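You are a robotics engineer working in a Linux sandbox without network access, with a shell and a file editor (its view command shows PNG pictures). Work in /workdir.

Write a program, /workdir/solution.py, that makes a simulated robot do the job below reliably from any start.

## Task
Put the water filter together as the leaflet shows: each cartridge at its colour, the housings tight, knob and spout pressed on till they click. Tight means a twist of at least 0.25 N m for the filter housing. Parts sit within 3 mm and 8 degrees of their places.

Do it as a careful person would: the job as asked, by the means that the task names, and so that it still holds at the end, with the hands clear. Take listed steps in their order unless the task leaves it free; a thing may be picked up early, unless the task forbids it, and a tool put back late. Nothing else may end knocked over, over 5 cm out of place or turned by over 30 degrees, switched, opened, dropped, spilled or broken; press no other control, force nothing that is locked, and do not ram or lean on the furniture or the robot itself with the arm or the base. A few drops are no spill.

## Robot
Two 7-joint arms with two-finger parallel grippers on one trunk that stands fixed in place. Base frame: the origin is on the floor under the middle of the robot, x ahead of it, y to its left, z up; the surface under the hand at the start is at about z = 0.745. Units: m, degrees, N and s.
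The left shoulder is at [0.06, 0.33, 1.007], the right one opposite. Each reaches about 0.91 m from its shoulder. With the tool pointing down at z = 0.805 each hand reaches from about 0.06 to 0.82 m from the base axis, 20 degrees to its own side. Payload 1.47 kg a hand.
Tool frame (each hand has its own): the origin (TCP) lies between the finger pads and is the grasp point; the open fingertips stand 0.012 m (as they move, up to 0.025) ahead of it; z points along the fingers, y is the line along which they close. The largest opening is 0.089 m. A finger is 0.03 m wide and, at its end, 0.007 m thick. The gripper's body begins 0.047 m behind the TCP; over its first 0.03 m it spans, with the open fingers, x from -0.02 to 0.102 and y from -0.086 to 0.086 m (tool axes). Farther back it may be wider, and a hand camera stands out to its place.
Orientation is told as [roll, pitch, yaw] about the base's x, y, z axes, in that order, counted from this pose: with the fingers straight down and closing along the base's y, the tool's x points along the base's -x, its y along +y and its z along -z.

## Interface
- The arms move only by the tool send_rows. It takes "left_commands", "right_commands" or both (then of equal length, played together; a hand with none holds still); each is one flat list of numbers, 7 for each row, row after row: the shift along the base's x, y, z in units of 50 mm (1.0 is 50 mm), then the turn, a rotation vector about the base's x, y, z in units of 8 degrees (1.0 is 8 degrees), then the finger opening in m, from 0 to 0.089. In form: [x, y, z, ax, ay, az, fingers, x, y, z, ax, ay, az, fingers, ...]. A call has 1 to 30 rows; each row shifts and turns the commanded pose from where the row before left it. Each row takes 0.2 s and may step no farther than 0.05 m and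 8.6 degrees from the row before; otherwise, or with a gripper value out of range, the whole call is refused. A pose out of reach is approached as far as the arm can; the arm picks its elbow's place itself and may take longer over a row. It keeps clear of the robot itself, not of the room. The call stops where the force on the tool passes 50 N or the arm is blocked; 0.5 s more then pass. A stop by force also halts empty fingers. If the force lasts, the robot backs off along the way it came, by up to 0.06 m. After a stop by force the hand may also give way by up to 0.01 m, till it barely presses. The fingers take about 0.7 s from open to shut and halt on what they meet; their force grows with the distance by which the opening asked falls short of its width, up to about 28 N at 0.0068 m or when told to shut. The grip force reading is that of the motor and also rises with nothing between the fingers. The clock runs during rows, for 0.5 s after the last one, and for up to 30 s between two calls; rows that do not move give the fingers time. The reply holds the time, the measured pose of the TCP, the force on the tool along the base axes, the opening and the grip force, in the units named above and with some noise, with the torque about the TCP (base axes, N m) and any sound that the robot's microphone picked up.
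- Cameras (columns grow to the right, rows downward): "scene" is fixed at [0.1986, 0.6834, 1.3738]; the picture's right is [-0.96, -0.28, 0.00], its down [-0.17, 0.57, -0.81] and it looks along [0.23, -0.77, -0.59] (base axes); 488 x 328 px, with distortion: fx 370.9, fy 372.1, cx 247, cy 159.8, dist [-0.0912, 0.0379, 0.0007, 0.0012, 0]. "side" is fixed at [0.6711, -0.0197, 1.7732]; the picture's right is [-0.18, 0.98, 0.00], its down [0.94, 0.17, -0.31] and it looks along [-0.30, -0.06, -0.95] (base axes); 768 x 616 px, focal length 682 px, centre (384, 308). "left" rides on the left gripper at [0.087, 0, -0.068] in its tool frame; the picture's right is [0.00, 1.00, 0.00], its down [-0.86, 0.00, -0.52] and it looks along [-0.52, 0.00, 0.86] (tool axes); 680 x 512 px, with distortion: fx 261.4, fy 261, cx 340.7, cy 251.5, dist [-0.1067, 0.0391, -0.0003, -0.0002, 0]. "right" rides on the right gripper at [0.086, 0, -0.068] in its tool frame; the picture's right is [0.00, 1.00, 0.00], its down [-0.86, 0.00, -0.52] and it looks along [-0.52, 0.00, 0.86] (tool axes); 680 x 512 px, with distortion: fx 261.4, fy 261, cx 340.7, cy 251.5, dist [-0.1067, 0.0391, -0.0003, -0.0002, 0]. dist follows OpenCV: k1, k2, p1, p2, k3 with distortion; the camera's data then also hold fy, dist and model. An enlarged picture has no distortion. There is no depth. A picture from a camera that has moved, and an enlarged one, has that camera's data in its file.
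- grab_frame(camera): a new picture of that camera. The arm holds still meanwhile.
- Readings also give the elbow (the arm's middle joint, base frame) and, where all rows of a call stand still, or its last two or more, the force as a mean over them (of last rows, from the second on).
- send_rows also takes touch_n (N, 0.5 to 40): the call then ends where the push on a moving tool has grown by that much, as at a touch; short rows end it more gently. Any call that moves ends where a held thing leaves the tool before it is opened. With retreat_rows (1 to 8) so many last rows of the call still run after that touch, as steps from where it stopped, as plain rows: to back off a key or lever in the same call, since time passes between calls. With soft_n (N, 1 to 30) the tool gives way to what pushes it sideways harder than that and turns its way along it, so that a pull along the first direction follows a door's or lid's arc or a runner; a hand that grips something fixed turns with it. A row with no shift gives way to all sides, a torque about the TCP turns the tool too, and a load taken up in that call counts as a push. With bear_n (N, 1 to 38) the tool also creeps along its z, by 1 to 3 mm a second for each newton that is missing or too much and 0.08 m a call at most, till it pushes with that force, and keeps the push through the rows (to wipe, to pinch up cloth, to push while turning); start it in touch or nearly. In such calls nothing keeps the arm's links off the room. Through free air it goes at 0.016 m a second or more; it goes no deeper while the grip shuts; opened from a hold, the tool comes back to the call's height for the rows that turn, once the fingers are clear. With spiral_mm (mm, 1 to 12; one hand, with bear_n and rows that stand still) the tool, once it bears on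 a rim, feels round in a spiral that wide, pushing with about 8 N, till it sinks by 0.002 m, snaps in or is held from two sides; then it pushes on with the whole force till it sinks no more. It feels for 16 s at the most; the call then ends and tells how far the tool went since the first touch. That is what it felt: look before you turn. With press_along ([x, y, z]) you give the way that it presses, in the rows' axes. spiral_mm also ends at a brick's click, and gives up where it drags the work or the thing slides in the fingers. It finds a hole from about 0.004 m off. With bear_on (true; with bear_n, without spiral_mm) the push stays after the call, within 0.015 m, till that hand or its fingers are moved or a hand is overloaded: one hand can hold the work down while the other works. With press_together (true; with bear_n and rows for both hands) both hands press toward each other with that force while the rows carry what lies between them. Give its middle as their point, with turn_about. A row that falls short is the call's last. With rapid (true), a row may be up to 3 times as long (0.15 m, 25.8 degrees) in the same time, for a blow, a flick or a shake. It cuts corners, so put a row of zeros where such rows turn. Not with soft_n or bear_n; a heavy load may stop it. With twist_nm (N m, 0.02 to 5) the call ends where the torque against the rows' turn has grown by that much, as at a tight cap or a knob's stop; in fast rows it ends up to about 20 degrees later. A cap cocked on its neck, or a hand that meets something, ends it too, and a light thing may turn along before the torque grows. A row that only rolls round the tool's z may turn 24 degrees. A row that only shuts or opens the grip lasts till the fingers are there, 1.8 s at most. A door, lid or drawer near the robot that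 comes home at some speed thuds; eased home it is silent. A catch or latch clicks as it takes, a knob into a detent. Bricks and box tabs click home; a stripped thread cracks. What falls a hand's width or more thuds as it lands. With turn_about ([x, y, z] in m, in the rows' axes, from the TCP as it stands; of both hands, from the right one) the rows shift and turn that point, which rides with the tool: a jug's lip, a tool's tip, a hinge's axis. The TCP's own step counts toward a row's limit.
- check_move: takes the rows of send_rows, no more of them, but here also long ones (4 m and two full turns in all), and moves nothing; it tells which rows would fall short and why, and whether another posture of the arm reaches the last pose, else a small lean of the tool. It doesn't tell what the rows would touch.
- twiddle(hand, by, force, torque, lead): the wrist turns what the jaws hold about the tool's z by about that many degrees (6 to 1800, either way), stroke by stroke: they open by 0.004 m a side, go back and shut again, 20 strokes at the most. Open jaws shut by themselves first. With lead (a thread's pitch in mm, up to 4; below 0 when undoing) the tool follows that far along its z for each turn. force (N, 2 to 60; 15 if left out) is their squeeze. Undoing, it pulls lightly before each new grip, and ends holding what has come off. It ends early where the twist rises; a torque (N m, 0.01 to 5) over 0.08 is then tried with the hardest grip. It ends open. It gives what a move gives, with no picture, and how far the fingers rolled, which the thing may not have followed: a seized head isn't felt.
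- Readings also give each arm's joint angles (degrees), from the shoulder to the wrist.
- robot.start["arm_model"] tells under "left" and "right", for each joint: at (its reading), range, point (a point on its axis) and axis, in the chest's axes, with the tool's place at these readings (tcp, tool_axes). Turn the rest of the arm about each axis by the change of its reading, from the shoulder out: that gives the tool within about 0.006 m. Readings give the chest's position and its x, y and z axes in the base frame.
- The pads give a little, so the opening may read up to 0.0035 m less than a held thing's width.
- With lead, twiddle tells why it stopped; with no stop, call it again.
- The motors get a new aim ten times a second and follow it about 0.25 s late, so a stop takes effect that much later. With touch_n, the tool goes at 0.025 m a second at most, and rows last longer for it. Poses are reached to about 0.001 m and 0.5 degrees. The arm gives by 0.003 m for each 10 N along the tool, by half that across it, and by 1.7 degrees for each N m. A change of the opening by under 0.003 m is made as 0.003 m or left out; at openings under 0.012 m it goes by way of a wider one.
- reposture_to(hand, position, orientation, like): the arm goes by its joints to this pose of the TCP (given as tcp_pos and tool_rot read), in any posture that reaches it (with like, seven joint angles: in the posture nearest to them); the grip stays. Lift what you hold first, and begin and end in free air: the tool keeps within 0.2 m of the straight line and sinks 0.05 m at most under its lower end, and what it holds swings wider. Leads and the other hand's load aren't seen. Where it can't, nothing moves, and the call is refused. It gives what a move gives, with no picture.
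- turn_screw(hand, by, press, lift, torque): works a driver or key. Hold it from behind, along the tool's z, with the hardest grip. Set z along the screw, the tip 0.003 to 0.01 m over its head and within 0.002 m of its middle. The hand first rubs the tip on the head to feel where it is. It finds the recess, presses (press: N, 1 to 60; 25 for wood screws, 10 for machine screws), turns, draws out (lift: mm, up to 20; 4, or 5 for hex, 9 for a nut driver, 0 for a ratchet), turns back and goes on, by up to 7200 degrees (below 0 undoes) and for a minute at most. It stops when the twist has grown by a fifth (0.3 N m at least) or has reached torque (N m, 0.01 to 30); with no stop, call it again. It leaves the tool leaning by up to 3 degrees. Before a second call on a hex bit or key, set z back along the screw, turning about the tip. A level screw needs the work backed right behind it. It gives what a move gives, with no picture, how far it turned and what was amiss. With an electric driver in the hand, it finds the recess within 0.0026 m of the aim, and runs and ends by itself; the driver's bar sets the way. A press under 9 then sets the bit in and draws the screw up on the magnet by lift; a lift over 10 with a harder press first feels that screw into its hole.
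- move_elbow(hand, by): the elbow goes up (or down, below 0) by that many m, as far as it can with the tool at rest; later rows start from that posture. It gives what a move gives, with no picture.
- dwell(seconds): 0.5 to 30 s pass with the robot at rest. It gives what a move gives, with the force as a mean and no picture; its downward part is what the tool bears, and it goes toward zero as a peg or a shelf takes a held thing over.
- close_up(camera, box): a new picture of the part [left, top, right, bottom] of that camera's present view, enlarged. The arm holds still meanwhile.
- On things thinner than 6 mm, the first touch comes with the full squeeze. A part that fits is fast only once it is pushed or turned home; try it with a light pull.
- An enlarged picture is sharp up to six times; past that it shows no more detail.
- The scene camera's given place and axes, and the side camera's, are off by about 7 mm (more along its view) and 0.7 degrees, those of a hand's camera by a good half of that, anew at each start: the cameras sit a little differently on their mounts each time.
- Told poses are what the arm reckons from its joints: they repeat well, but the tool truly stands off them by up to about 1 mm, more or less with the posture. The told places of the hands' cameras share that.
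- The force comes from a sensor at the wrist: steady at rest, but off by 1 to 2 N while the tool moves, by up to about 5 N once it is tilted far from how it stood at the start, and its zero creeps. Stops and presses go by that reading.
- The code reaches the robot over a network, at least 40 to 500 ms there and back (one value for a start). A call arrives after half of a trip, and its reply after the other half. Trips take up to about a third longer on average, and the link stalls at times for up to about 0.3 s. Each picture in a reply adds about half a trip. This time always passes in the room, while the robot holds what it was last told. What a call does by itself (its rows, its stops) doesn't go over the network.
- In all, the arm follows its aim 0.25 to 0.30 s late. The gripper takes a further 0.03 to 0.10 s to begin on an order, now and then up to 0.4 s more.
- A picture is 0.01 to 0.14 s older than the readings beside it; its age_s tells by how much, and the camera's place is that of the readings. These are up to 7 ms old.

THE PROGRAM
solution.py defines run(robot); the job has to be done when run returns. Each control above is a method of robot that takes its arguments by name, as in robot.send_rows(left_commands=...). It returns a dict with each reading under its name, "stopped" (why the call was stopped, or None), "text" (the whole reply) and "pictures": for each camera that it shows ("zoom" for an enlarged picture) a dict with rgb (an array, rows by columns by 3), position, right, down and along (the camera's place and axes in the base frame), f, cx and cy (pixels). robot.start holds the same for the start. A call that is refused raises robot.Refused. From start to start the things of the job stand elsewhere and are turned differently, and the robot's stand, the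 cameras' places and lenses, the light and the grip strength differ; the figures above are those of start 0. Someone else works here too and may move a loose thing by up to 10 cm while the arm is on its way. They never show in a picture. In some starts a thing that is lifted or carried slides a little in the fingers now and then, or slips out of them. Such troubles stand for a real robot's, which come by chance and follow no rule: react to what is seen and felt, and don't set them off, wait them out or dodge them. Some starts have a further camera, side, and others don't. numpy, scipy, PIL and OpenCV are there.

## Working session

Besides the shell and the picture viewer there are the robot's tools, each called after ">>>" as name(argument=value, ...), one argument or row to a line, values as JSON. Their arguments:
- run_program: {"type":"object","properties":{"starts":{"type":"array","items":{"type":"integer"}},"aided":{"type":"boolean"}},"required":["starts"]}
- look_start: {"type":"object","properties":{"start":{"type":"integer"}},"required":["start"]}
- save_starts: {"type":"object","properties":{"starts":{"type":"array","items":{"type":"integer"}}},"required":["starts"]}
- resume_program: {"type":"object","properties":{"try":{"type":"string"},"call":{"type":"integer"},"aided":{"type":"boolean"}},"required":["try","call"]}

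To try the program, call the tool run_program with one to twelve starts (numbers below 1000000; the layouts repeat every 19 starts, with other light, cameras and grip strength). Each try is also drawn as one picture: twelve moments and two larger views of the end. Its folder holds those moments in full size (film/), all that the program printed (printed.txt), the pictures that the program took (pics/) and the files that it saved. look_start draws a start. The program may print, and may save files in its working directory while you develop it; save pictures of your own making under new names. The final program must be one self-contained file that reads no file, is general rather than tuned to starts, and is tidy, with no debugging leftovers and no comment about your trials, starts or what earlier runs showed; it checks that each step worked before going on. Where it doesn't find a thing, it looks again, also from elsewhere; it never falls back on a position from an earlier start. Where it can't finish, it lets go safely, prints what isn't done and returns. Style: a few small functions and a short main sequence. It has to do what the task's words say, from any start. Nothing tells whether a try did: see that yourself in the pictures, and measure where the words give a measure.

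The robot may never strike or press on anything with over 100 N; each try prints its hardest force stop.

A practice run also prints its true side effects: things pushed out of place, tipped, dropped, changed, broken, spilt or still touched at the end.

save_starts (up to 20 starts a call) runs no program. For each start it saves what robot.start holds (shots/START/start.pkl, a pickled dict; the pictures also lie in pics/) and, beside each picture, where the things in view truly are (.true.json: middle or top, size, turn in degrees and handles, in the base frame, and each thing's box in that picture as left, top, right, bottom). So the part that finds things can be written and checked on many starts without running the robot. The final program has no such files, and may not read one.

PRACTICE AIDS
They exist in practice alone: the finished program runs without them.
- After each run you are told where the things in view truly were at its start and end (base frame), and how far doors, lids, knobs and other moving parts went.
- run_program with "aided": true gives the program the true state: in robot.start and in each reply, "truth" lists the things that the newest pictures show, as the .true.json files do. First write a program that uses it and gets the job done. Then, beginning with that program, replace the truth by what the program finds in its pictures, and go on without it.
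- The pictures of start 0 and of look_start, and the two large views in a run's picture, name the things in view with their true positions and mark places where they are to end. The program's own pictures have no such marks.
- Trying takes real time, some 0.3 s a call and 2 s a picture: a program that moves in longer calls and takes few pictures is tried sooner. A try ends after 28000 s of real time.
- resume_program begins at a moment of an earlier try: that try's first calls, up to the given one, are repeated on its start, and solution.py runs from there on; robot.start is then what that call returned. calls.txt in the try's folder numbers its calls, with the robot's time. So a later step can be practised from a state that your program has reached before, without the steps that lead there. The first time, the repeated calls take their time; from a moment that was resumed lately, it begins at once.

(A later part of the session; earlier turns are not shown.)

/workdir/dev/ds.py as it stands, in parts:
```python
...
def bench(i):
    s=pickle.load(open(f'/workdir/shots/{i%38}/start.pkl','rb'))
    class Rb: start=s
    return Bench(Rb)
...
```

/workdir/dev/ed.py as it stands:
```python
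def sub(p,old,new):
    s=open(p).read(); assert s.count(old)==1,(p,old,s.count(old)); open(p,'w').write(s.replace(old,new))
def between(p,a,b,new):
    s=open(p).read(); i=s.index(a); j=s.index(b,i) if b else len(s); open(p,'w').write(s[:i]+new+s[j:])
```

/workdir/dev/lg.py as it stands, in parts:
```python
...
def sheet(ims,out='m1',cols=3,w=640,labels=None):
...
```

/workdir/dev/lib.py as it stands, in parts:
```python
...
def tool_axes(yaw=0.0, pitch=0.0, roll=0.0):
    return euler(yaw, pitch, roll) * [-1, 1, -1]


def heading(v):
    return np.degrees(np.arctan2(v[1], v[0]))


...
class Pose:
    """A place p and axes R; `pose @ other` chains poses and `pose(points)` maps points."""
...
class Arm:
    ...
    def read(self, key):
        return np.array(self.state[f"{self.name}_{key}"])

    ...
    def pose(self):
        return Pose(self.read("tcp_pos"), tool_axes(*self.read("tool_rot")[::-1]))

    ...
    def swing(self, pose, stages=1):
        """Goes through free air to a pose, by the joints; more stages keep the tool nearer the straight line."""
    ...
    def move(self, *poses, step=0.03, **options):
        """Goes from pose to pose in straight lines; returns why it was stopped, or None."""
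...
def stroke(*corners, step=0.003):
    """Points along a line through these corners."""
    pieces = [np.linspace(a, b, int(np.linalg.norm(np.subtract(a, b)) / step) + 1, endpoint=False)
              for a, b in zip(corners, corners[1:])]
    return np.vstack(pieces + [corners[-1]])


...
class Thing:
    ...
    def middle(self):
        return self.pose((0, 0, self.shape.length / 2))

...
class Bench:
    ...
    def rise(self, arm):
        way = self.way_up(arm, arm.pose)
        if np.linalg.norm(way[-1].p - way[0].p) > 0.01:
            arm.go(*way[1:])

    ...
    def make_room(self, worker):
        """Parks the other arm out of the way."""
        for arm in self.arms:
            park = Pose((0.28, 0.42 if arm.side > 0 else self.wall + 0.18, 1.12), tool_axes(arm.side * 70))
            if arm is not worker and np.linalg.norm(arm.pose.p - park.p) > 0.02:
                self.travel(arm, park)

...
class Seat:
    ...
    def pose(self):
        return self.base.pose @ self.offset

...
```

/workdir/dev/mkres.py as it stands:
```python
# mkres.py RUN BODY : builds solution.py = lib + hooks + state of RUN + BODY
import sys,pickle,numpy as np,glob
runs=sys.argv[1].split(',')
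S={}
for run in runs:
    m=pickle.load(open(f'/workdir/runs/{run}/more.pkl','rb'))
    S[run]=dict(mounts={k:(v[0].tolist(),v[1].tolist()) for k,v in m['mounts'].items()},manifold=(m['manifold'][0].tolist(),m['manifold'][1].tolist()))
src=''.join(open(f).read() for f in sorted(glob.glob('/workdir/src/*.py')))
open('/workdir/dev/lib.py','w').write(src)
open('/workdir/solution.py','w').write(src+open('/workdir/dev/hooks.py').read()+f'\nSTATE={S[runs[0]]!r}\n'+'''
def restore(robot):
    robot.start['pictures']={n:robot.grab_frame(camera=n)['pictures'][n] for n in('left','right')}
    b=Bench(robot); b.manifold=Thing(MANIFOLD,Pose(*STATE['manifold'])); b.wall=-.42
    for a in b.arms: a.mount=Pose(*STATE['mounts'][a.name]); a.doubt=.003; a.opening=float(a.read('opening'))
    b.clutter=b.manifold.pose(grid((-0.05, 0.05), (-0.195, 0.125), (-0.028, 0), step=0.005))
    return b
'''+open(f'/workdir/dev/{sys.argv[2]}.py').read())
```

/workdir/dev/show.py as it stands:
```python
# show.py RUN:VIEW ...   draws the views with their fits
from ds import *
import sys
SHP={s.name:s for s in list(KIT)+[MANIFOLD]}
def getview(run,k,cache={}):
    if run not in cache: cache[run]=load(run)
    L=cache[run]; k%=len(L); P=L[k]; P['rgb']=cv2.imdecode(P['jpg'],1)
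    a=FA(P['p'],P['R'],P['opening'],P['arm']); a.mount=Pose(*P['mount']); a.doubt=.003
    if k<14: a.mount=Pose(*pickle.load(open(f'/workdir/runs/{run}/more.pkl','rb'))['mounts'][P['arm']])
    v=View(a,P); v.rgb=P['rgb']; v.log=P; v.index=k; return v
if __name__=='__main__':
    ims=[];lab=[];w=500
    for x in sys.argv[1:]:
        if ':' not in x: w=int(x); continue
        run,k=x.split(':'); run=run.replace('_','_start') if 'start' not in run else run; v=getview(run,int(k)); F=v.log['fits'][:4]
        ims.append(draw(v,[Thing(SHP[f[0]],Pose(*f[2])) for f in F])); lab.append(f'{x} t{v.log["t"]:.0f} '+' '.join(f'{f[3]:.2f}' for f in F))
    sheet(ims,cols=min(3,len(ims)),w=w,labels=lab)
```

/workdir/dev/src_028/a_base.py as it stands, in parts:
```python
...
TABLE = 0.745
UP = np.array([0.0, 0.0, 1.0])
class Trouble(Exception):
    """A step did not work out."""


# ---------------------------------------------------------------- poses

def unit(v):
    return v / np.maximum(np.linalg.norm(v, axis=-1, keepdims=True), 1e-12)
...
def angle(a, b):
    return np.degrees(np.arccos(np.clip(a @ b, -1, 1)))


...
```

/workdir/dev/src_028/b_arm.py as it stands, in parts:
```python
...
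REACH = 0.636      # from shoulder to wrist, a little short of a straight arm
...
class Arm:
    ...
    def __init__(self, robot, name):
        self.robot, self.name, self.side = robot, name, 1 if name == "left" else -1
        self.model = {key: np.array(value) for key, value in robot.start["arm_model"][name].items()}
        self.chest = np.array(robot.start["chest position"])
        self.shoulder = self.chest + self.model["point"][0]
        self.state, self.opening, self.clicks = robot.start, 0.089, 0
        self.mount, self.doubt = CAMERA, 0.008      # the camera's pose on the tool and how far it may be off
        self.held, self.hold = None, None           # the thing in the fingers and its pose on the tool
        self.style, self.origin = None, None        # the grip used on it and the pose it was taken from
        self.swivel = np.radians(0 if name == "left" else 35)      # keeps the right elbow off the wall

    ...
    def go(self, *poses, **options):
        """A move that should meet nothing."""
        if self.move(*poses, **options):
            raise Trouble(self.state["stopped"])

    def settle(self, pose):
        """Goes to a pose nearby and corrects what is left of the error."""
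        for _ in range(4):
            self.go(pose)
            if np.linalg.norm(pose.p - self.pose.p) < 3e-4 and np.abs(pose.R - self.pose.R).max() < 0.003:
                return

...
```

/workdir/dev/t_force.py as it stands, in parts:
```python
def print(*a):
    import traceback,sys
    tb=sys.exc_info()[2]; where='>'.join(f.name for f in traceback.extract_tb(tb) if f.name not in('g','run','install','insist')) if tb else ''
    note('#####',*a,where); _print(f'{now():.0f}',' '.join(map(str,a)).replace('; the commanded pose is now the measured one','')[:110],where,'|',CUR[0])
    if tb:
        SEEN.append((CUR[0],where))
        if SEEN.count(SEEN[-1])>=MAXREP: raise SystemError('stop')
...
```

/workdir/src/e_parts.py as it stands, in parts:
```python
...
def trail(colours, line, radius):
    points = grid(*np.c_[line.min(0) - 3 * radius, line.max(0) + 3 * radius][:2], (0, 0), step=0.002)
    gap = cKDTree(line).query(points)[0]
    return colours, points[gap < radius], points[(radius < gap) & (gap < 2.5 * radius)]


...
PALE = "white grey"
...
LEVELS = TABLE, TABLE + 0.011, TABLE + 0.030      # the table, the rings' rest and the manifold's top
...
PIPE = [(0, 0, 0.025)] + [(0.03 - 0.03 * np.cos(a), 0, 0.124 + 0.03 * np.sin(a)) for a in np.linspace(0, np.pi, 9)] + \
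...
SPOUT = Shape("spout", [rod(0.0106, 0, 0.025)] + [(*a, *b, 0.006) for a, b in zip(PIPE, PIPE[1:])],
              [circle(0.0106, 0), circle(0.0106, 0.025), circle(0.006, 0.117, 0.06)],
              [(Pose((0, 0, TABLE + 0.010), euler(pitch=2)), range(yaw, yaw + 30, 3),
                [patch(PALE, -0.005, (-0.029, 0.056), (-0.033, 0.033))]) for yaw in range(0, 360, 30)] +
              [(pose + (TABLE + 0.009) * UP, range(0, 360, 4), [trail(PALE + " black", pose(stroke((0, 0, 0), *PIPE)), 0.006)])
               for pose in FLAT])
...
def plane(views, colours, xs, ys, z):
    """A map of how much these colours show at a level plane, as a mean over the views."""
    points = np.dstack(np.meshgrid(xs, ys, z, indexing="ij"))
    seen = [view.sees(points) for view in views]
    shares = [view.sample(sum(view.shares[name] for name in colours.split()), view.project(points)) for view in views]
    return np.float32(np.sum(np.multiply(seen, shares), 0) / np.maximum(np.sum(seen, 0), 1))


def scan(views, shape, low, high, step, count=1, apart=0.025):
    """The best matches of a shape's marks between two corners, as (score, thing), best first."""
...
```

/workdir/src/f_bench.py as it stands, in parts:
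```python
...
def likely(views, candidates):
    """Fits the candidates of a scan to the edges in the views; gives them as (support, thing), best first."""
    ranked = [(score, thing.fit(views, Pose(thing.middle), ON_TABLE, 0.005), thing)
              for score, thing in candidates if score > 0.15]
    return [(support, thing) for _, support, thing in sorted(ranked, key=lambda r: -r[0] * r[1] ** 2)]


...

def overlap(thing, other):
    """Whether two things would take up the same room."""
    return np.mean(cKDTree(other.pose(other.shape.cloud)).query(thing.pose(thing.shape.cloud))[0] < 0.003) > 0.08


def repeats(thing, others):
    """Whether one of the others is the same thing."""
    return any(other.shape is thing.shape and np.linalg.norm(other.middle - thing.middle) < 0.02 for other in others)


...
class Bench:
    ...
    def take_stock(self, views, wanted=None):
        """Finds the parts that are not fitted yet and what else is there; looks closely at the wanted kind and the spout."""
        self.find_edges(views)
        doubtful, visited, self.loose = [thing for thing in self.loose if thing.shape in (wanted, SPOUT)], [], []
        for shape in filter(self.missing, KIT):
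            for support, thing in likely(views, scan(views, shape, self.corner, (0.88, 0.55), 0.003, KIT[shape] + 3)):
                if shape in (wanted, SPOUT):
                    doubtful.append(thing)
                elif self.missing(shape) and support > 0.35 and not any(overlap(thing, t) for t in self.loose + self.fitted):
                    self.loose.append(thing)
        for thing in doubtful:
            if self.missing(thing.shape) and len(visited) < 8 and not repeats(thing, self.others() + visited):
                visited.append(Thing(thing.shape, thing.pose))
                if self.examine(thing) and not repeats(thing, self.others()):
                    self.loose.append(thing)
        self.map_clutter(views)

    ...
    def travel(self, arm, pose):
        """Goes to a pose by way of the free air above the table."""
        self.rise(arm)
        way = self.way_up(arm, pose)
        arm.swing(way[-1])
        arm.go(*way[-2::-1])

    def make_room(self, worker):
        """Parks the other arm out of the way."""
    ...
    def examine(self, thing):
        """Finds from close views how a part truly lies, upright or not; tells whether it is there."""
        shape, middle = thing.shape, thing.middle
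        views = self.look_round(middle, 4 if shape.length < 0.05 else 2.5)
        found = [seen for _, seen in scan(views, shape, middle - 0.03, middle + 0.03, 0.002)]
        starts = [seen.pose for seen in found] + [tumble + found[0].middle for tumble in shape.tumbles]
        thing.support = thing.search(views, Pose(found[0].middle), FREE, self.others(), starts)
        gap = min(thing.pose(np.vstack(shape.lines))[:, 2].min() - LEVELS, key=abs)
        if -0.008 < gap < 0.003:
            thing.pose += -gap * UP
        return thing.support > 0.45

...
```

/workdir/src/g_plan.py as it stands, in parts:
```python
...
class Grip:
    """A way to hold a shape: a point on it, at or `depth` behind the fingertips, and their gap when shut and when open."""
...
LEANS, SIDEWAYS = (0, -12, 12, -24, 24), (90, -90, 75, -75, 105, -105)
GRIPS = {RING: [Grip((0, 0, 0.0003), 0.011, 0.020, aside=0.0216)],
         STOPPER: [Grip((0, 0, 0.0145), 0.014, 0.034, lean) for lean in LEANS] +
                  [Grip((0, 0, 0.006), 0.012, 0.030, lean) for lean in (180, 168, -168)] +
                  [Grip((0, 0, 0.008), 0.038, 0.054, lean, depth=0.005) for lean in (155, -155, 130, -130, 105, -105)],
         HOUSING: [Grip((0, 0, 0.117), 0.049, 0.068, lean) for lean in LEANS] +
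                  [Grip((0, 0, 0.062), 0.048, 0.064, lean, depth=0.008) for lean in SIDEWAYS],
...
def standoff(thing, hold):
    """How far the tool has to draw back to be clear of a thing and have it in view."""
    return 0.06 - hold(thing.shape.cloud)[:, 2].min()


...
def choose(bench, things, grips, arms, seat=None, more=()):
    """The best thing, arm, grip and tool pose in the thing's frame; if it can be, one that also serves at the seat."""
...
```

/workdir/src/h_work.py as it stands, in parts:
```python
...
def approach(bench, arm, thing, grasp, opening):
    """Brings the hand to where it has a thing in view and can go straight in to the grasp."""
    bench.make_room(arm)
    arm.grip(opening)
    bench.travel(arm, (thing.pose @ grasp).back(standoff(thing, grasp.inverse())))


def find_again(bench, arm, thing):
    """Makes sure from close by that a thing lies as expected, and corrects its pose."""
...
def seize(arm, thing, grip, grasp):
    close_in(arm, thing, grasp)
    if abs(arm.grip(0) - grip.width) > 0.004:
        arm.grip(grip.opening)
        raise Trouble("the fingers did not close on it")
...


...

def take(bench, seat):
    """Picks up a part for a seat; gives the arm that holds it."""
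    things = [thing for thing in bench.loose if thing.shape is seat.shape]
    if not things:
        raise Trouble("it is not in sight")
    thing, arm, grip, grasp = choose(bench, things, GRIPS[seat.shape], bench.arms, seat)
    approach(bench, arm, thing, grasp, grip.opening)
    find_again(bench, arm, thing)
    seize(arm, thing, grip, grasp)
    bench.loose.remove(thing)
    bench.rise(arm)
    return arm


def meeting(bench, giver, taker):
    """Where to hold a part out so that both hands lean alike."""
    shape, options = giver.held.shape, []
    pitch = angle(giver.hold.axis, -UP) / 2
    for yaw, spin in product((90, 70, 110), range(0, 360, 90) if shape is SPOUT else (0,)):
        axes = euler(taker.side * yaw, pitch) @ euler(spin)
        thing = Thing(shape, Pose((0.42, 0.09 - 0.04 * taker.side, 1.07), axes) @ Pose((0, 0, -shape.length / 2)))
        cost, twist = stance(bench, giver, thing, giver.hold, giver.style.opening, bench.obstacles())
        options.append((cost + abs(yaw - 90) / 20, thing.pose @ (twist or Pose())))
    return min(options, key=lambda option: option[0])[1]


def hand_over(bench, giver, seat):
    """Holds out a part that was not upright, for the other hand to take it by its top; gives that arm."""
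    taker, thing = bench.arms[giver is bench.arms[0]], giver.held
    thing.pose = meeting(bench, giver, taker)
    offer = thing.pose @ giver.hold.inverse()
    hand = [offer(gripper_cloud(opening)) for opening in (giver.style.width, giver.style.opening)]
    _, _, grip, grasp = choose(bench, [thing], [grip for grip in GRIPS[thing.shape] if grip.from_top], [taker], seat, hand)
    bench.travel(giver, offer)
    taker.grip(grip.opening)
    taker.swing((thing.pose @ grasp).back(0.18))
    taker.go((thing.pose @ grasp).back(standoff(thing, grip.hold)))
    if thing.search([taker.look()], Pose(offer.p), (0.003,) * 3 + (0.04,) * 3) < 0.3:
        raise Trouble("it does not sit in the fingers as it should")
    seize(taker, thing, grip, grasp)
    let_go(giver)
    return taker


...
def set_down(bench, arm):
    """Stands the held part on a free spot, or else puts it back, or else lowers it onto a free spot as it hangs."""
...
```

```bash
cd /workdir/dev && grep -n "^\(90[3-9]\|910\|95[4-9]\|96[0-3]\) " ../runs/029_start13/calls.txt | tr '\n' ';'; python show.py 029_8:157 029_8:158 029_8:162 029_47:50 029_13:150 029_13:146
```

```text
903:903 1842.3 s send_rows;904:904 1857.9 s send_rows;905:905 1859.8 s send_rows;906:906 1861.1 s reposture_to;907:907 1862.3 s reposture_to;908:908 1863.4 s reposture_to;909:909 1864.6 s send_rows;910:910 1865.9 s send_rows;954:954 1961.2 s send_rows;955:955 1962.1 s send_rows;956:956 1962.9 s send_rows;957:957 1963.8 s send_rows;958:958 1970.5 s send_rows;959:959 1977.1 s send_rows;960:960 1983.8 s send_rows;961:961 1990.5 s send_rows;962:962 1991.9 s send_rows;963:963 1993.2 s send_rows;
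```

View /workdir/view/m1.png

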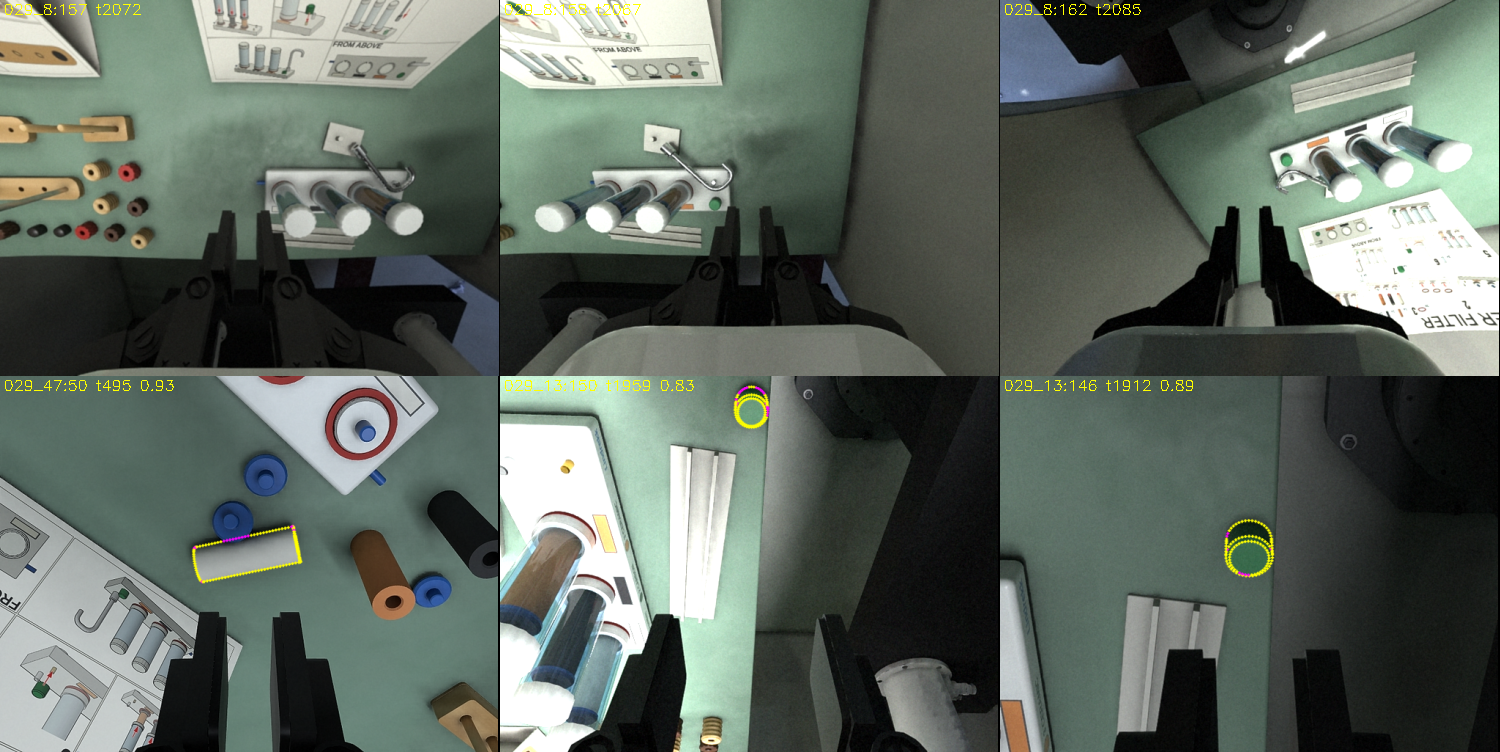

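```bash
cd /workdir && grep -h "fit examine" runs/029_start{13,47,52}/notes.txt | awk '{print $6,$(7+($7!~/^[01]\./))}' | sort | awk '{a[$1]=a[$1]" "$2} END{for(k in a)print k,a[k]}'; cat > dev/x4.py <<'E'
def run(robot):
    b=restore(robot); L,R=b.arms
    print(L.pose.p,L.read('joint angles'),L.read('elbow'),R.pose.p,R.read('elbow'))
    L.move(L.pose+(0,0,-.05)); print(L.state['text'][:600])
    b.rise(L)
    for arm in b.arms:
      b.make_room(arm)
      for y in(0,-.1,-.2):
        arm.swing(Pose((.45,0,1.05),tool_axes(heading(np.array((.45,0,0))-arm.shoulder))))
        t=np.array((.33,y*arm.side,.80)); d=t-arm.pose.p
        for yaw in(0,):
            rows=np.r_[d[0]/.05,d[1]/.05,0,0,0,yaw/8,.04,0,0,d[2]/.05,0,0,0,.04].tolist()
            print(arm.name,y,robot.check_move(**{arm.name+'_commands':rows})['text'][:330])
E
python dev/mkres.py 029_start13 x4
```

```text
sediment  0.76 0.87 0.92 0.93 0.93 0.94
ring  0.88 0.93 0.94 0.94 0.94 0.94 0.95 0.95 0.96 0.96
stopper  0.73 0.75 0.77 0.77 0.78 0.78 0.78 0.80 0.81 0.82
spout  0.57 0.64 0.65 0.65 0.65 0.66 0.68 0.69 0.70 0.70 0.71 0.71 0.72 0.72 0.73 0.73 0.73 0.73 0.73 0.73 0.74 0.74 0.75 0.75 0.76
knob  0.88 0.89 0.89 0.92
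housing  0.70 0.72 0.76 0.79 0.81 0.81
```

>>> resume_program(
  try="029_start13",
  call=956,
)

```text
start 13: the program crashed; ended at 1966 s after 4 calls; force stops 0; side effects: none; picture: runs/030_start13/film.png
truly, at the start (base frame, m): seal ring middle [0.414, 0.13, 0.758], turned -7.0 degrees; sediment cartridge middle [0.714, 0.266, 0.792], turned -13.0 degrees; cartridge stopper middle [0.675, 0.192, 0.757], turned 157.0 degrees; seal ring middle [0.403, 0.044, 0.758], turned -7.0 degrees; carbon cartridge middle [0.608, 0.348, 0.792], turned 112.0 degrees; cartridge stopper middle [0.478, 0.299, 0.757], turned -30.0 degrees; seal ring middle [0.392, -0.043, 0.758], turned -7.0 degrees; ceramic cartridge middle [0.548, 0.285, 0.792], turned -15.0 degrees; cartridge stopper middle [0.432, 0.229, 0.757], turned -124.0 degrees; filter housing middle [0.562, -0.174, 0.771], turned -118.0 degrees; filter housing middle [0.63, -0.295, 0.771], turned 123.0 degrees; filter housing middle [0.422, -0.181, 0.771], turned 63.0 degrees; swan spout middle [0.635, -0.004, 0.835], turned -110.0 degrees; tap knob middle [0.35, -0.133, 0.755], turned -153.0 degrees; seal rest middle [0.403, 0.044, 0.75], turned -97.0 degrees; spout stand middle [0.641, 0.011, 0.759], turned -110.0 degrees
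truly, at the end (base frame, m): seal ring middle [0.525, 0.0, 0.777], turned -49.0 degrees; sediment cartridge middle [0.525, 0.17, 0.834], turned -161.0 degrees; cartridge stopper middle [0.526, 0.17, 0.886], turned 149.0 degrees; seal ring middle [0.525, 0.085, 0.777], turned -9.0 degrees; carbon cartridge middle [0.525, 0.085, 0.834], turned 82.0 degrees; cartridge stopper middle [0.525, 0.084, 0.888], turned -59.0 degrees; seal ring middle [0.525, 0.17, 0.777], turned 20.0 degrees; ceramic cartridge middle [0.525, 0.0, 0.834], turned -45.0 degrees; cartridge stopper middle [0.525, 0.0, 0.887], turned -155.0 degrees; filter housing middle [0.525, 0.0, 0.85], turned 147.0 degrees; filter housing middle [0.525, 0.085, 0.85], turned 157.0 degrees; filter housing middle [0.525, 0.17, 0.85], turned -172.0 degrees; swan spout middle [0.635, -0.004, 0.835], turned -110.0 degrees; tap knob middle [0.345, -0.122, 0.755], turned -159.0 degrees; seal rest middle [0.403, 0.044, 0.75], turned -97.0 degrees; spout stand middle [0.641, 0.011, 0.759], turned -110.0 degrees
[ 0.3454 -0.1325  1.0062] [ 58.9  22.9   2.8  79.   -7.   88.8 -26.3] [0.142  0.1898 1.2561] [ 0.2798 -0.2417  1.1196] [-0.1201 -0.282   1.2392]
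time_s: 1964.0
left_tcp_pos: [0.3454, -0.1325, 1.0062]
left_tool_rot: [-0.5, -12.2, 91.4]
left_wrist_force: [0.0, -0.8, -0.6]
left_wrist_torque: [0.13, -0.03, 0.0]
left_opening: 0.0435
left_grip_force: 0.1
left_joint angles: [58.9, 22.9, 2.8, 79.0, -7.0, 88.8, -26.3]
left_elbow: [0.142, 0.1898, 1.2561]
left hand out of reach, approached as far as the arm can: row 1 (row 1: the arm would meet the other arm; short by 0.025 m and 0.0 degrees)
right_tcp_pos: [0.2798, -0.2417, 1.1195]
right_tool_rot: [-0.1, 0.1, -70.0]
right_wrist_force: [0.2, 0.0, 0.5]
right_wrist_torque: [-0.03, 0.05, -0.02]
righ
Traceback (most recent call last):
  File "solution.py", line 1223, in run
    arm.swing(Pose((.45,0,1.05),tool_axes(heading(np.array((.45,0,0))-arm.shoulder))))
    ~~~~~~~~~^^^^^^^^^^^^^^^^^^^^^^^^^^^^^^^^^^^^^^^^^^^^^^^^^^^^^^^^^^^^^^^^^^^^^^^^^
  File "solution.py", line 169, in swing
    raise Trouble(f"the {self.name} arm does not reach {pose.p.round(2)}")
<run_path>.Trouble: the left arm does not reach [0.45 0.   1.05]
```

```bash
cd /workdir && cat src/g_plan.py | sed -n 28,80p && sed -n '/def make_room/,/def look_round/p' src/f_bench.py && cat src/i_main.py | sed -n 24,80p
```

```text
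                   [Grip((0, 0, 0.037), 0.034, 0.054, lean, depth=0.008) for lean in SIDEWAYS]
            for shape in CARTRIDGES.values()}}
PUSHES = {KNOB: [Grip((0, 0, 0.02), 0, 0)],
          SPOUT: [Grip((0.03, 0, 0.16), 0, 0, 0, spin) for spin in range(0, 360, 45)]}


def standoff(thing, hold):
    """How far the tool has to draw back to be clear of a thing and have it in view."""
    return 0.06 - hold(thing.shape.cloud)[:, 2].min()


def stance(bench, arm, thing, hold, opening, obstacles, lift=0.03):
    """The cost of having a thing in this hold where it is, and the best twist about the thing's axis for that."""
    options, back = [], standoff(thing, hold)
    for spin in (0,) if thing.shape is SPOUT else range(0, 360, 10):
        pose = thing.pose @ Pose(R=euler(spin)) @ hold.inverse()
        tilt, stretch = angle(pose.axis, -UP), max(map(arm.stretch, (pose, pose.back(back), pose + lift * UP)))
        if tilt < (62 if pose.p[2] < 1 else 100) and stretch < REACH:
            options.append((tilt / 15 + max(0, stretch - 0.58) / 0.03 + abs(arm.bearings(pose)[1]) / 120, spin, pose))
    best, hand = (np.inf, None), gripper_cloud(opening)
    for cost, spin, pose in sorted(options, key=lambda option: option[0]):
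        if cost < best[0]:
            way, floor = bench.way_up(arm, pose, thing), pose(hand)[:, 2].min()
            points = np.vstack([place(hand) for place in (*way[:7:2], pose.back(back / 2), pose.back(back))] +
                               [(place @ hold)(thing.shape.cloud[::9]) for place in way[1:]
                                if np.linalg.norm((place.p - pose.p)[:2]) > 0.003])
            near = obstacles[(obstacles[:, 2] > floor - 0.001) & (np.linalg.norm(obstacles - pose.p, axis=1) < 0.35)]
            gap = min(0.025, points[:, 1].min() - bench.wall, cKDTree(near).query(points, distance_upper_bound=0.03)[0].min())
            cost += (0.025 - gap) / 0.004
            if cost < best[0] and gap > 0.001 and floor > TABLE:
                low, high = arm.posture(pose), arm.posture(way[-1])
                if low is not None and high is not None and np.abs(low - high).max() < 1.5:
                    best = cost, Pose(R=euler(spin))
    return best


def choose(bench, things, grips, arms, seat=None, more=()):
    """The best thing, arm, grip and tool pose in the thing's frame; if it can be, one that also serves at the seat."""
    options = []
    for thing in things:
        obstacles = np.vstack([bench.obstacles(thing), *more])
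        for arm, grip in product(arms, grips):
            cost, twist = stance(bench, arm, thing, grip.hold, grip.opening, obstacles)
            cost += 0.2 * grips.index(grip)
            if twist and cost < min([option[0] for option in options] + [np.inf]):
                cost += min(20, seat.stance(bench, arm, grip, grip.hold, thing)[0]) if seat else 0
                options.append((cost, thing, arm, grip, twist @ grip.hold.inverse()))
    if not options:
        raise Trouble("no hand can get at it")
    return min(options, key=lambda option: option[0])[1:]


class Seat:
    def make_room(self, worker):
        """Parks the other arm out of the way."""
        for arm in self.arms:
            park = Pose((0.28, 0.42 if arm.side > 0 else self.wall + 0.18, 1.12), tool_axes(arm.side * 70))
            if arm is not worker and np.linalg.norm(arm.pose.p - park.p) > 0.02:
                self.travel(arm, park)

    def look_round(self, point, zoom):
            *(Seat(HOUSING, manifold, (*boss, 0.0128), 0.113) for boss in BOSSES),
            Seat(KNOB, manifold, (*KNOB_PIN, 0), 0.012), Seat(SPOUT, manifold, (*SPOUT_PIN, 0), 0.016, yaw=-90)]


def install(bench, attempt, seat):
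    """Brings a part to its seat, unless one is there already, and makes it fast."""
    if attempt:
        bench.take_stock(bench.survey(attempt), seat.shape)
    if seat.part not in bench.fitted:
        if not any(map(seat.holds, bench.loose)):
            arm = take(bench, seat)
            put(bench, arm if arm.style.from_top else hand_over(bench, arm, seat), seat)
        placed = min(bench.loose, key=lambda thing: not seat.holds(thing))
        seat.part.pose = placed.pose
        bench.loose.remove(placed)
        bench.fitted.append(seat.part)
    if seat.shape is HOUSING:
        screw(bench, seat)
    if seat.shape in PUSHES and not any(arm.clicks for arm in bench.arms):
        press(bench, seat)


def clear_hands(bench):
    """Lets go of whatever is held, safely, and lifts both hands away."""
    for arm in sorted(bench.arms, key=lambda arm: arm.held is not None):
        if arm.held and arm.grip(0) > arm.style.width / 2:
            set_down(bench, arm)
        arm.held = None
        if arm.pose.axis[2] > -0.85:
            arm.go(arm.pose.back(0.08))
        bench.rise(arm)


def insist(bench, name, step, *arguments):
    """Does a step; after trouble, frees the hands and tries again."""
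    for attempt in range(7):
        try:
            if attempt:
                clear_hands(bench)
            return step(bench, attempt, *arguments)
        except Trouble as trouble:
            print(f"Trouble with the {name}: {trouble}")
    raise Trouble(f"the {name} and all that comes after it")


def run(robot):
    bench = Bench(robot)
    try:
        for seat in insist(bench, "first look", prepare):
            for arm in bench.arms:
                arm.clicks = 0
            insist(bench, seat.shape.name, install, seat)
    except Trouble as trouble:
        print("Not done:", trouble)
    for _ in range(3):
        with suppress(Trouble):
            return clear_hands(bench)
```

```bash
cd /workdir && python - <<'E'
import sys; sys.path.insert(0,'dev')
from ed import *
p='src/a_base.py'
sub(p,'''    """A step did not work out."""
''','''    """A step did not work out."""


class Blocked(Trouble):
    """No hand has room to get at a thing."""
''')
p='src/b_arm.py'
sub(p,'''self.state, self.opening, self.clicks = robot.start, 0.089, 0''','''self.state, self.opening, self.clicks, self.visits = robot.start, 0.089, 0, []''')
sub(p,'''    def settle(self, pose):''','''    def expect(self, pose):
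        if np.linalg.norm(pose.p - self.pose.p) > 0.004:
            raise Trouble(f"the {self.name} arm does not get to {pose.p.round(2)}")

    def settle(self, pose):''')
sub(p,'''            self.go(pose)
            if np''','''            self.go(pose)
            self.expect(pose)
            if np''')
p='src/f_bench.py'
between(p,'def overlap(','def repeats','''def gaps(thing, other):
    """How far the points that fill a thing are from another."""
    return cKDTree(other.pose(other.shape.cloud)).query(thing.pose(thing.shape.cloud))[0]


def overlaps(thing, others):
    """Whether one of the others takes up the same room."""
    return any(np.mean(gaps(thing, other) < 0.003) > 0.08 for other in others)


''')
sub(p,'not any(overlap(thing, t) for t in self.loose + self.fitted)','not overlaps(thing, self.loose + self.fitted)')
sub(p,'''        arm.go(*way[-2::-1])
''','''        arm.go(*way[-2::-1])
        arm.expect(pose)
''')
between(p,'    def make_room(','    def look_round','''    def partner(self, arm):
        return self.arms[arm is self.arms[0]]

    def parking(self, arm):
        return Pose((0.28, 0.42 if arm.side > 0 else self.wall + 0.18, 1.12), tool_axes(arm.side * 70))

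    def make_room(self, worker):
        """Parks the other arm out of the way."""
        arm = self.partner(worker)
        if np.linalg.norm(arm.pose.p - self.parking(arm).p) > 0.02:
            self.travel(arm, self.parking(arm))

''')
sub(p,'return thing.support > 0.45','return thing.support > 0.52')
p='src/g_plan.py'
sub(p,'''    options, back = [], standoff(thing, hold)
''','''    options, back, parked = [], standoff(thing, hold), bench.parking(bench.partner(arm))
''')
sub(p,'and stretch < REACH:','and stretch < REACH and np.hypot(*(pose.p - parked.p)[:2]) > 0.21:')
sub(p,'''            cost += 0.2 * grips.index(grip)
''','''            cost += 0.2 * grips.index(grip) + 3 * sum(np.linalg.norm(thing.middle - visit) < 0.02 for visit in arm.visits)
''')
sub(p,'''if it can be, one that also serves at the seat."""''','''if it can be, one that also serves at the seat.

    An arm that has been to a thing before without success is less welcome.
    """''')
sub(p,'raise Trouble("no hand can get at it")','raise Blocked("no hand can get at it")')
sub(p,'''[Grip((0, 0, 0.037), 0.034, 0.054, lean, depth=0.008) for lean in SIDEWAYS]''','''[Grip((0, 0, z), 0.034, 0.050, lean, depth=0.007) for z in (0.037, 0.012) for lean in SIDEWAYS]''')
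p='src/h_work.py'
sub(p,'''    bench.make_room(arm)
    arm.grip(opening)
''','''    arm.visits.append(thing.middle)
    bench.make_room(arm)
    arm.grip(opening)
''')
between(p,'def take(','def meeting','''def pick_up(bench, things, seat=None):
    """Picks up the handiest of these things; gives the arm that holds it."""
    thing, arm, grip, grasp = choose(bench, things, GRIPS[things[0].shape], bench.arms, seat)
    approach(bench, arm, thing, grasp, grip.opening)
    find_again(bench, arm, thing)
    seize(arm, thing, grip, grasp)
    bench.loose.remove(thing)
    bench.rise(arm)
    return arm


def take(bench, seat):
    """Picks up a part for a seat, after moving another part out of its way if need be."""
    things = [thing for thing in bench.loose if thing.shape is seat.shape]
    if not things:
        raise Trouble("it is not in sight")
    with suppress(Blocked):
        return pick_up(bench, things, seat)
    others = [thing for thing in bench.loose if thing not in things and gaps(thing, things[0]).min() < 0.08]
    for neighbour in sorted(others, key=lambda thing: gaps(thing, things[0]).min())[:1]:
        if bench.examine(neighbour):
            set_down(bench, pick_up(bench, [neighbour]))
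    return pick_up(bench, things, seat)


''')
sub(p,'taker, thing = bench.arms[giver is bench.arms[0]], giver.held','taker, thing = bench.partner(giver), giver.held')
sub('src/f_bench.py','self.others(), starts)','self.others(thing), starts)')
p='src/e_parts.py'
between(p,'              [(pose + (TABLE + 0.009)','BOARD =','''              [(pose + (z + 0.007) * UP, range(0, 360, 4), [trail(PALE + " black", pose(stroke((0, 0, 0), *PIPE)), 0.006)])
               for pose in FLAT for z in LEVELS])
''')
E
sh mk.sh; cd dev; cat > t_ex6.py <<'E'
from show import *
import time
ims=[]
for run,k0,n,c in(('029_start8',157,6,(0.591,-0.1)),('029_start8',179,6,(0.591,-0.1)),('028_start2',82,4,(.724,-.08))):
    V=[getview(run,k) for k in range(k0,k0+n)]; xs=np.arange(c[0]-.12,c[0]+.12,.002); ys=np.arange(c[1]-.16,c[1]+.16,.002)
    for z in(.018,.037): ims.append(plane(V,'white grey black',xs,ys,TABLE+z)[::-1,::-1])
    t0=time.time(); F=scan(V,SPOUT,(.3,-.42),(.88,.55),.003,4); sc={id(t):s for s,t in F}; L=likely(V,F); print(run,time.time()-t0)
    for s,t in L[:10]: print('  ',round(float(sc[id(t)]),2),round(s,2),t.middle.round(3),int(angle(t.pose.axis,UP)))
sheet(ims,cols=3,w=420)
E
python t_ex6.py
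```

```text
029_start8 11.055310487747192
   0.53 0.71 [0.861 0.549 0.832] 1
   0.59 0.67 [0.864 0.536 0.832] 2
   0.55 0.67 [0.86  0.548 0.832] 2
   0.56 0.65 [0.864 0.536 0.832] 2
   0.55 0.62 [0.841 0.533 0.832] 2
   0.52 0.6 [0.842 0.535 0.832] 2
   0.42 0.64 [0.874 0.536 0.832] 1
   0.57 0.53 [0.859 0.528 0.832] 1
   0.54 0.52 [0.863 0.533 0.832] 2
   0.37 0.62 [0.859 0.524 0.832] 1
029_start8 11.456167459487915
   0.5 0.58 [0.861 0.539 0.832] 2
   0.36 0.67 [0.878 0.543 0.832] 1
   0.54 0.47 [0.862 0.537 0.832] 2
   0.36 0.57 [0.868 0.531 0.832] 1
   0.42 0.46 [0.826 0.532 0.832] 1
   0.41 0.4 [0.824 0.532 0.832] 2
   0.41 0.39 [ 0.39  -0.005  0.832] 1
   0.54 0.34 [ 0.386 -0.05   0.832] 1
   0.32 0.44 [0.879 0.525 0.832] 1
   0.53 0.34 [ 0.388 -0.052  0.832] 1
028_start2 9.343049049377441
   0.5 0.5 [ 0.702 -0.095  0.752] 89
   0.31 0.4 [ 0.7   -0.093  0.752] 89
   0.22 0.43 [ 0.664 -0.383  0.782] 89
   0.26 0.4 [0.812 0.175 0.763] 89
   0.59 0.26 [0.476 0.001 0.832] 1
   0.23 0.4 [ 0.622 -0.382  0.782] 89
   0.27 0.36 [0.424 0.134 0.752] 89
   0.48 0.26 [0.47  0.001 0.832] 2
   0.56 0.24 [0.735 0.059 0.832] 1
   0.37 0.29 [0.467 0.004 0.832] 1
```

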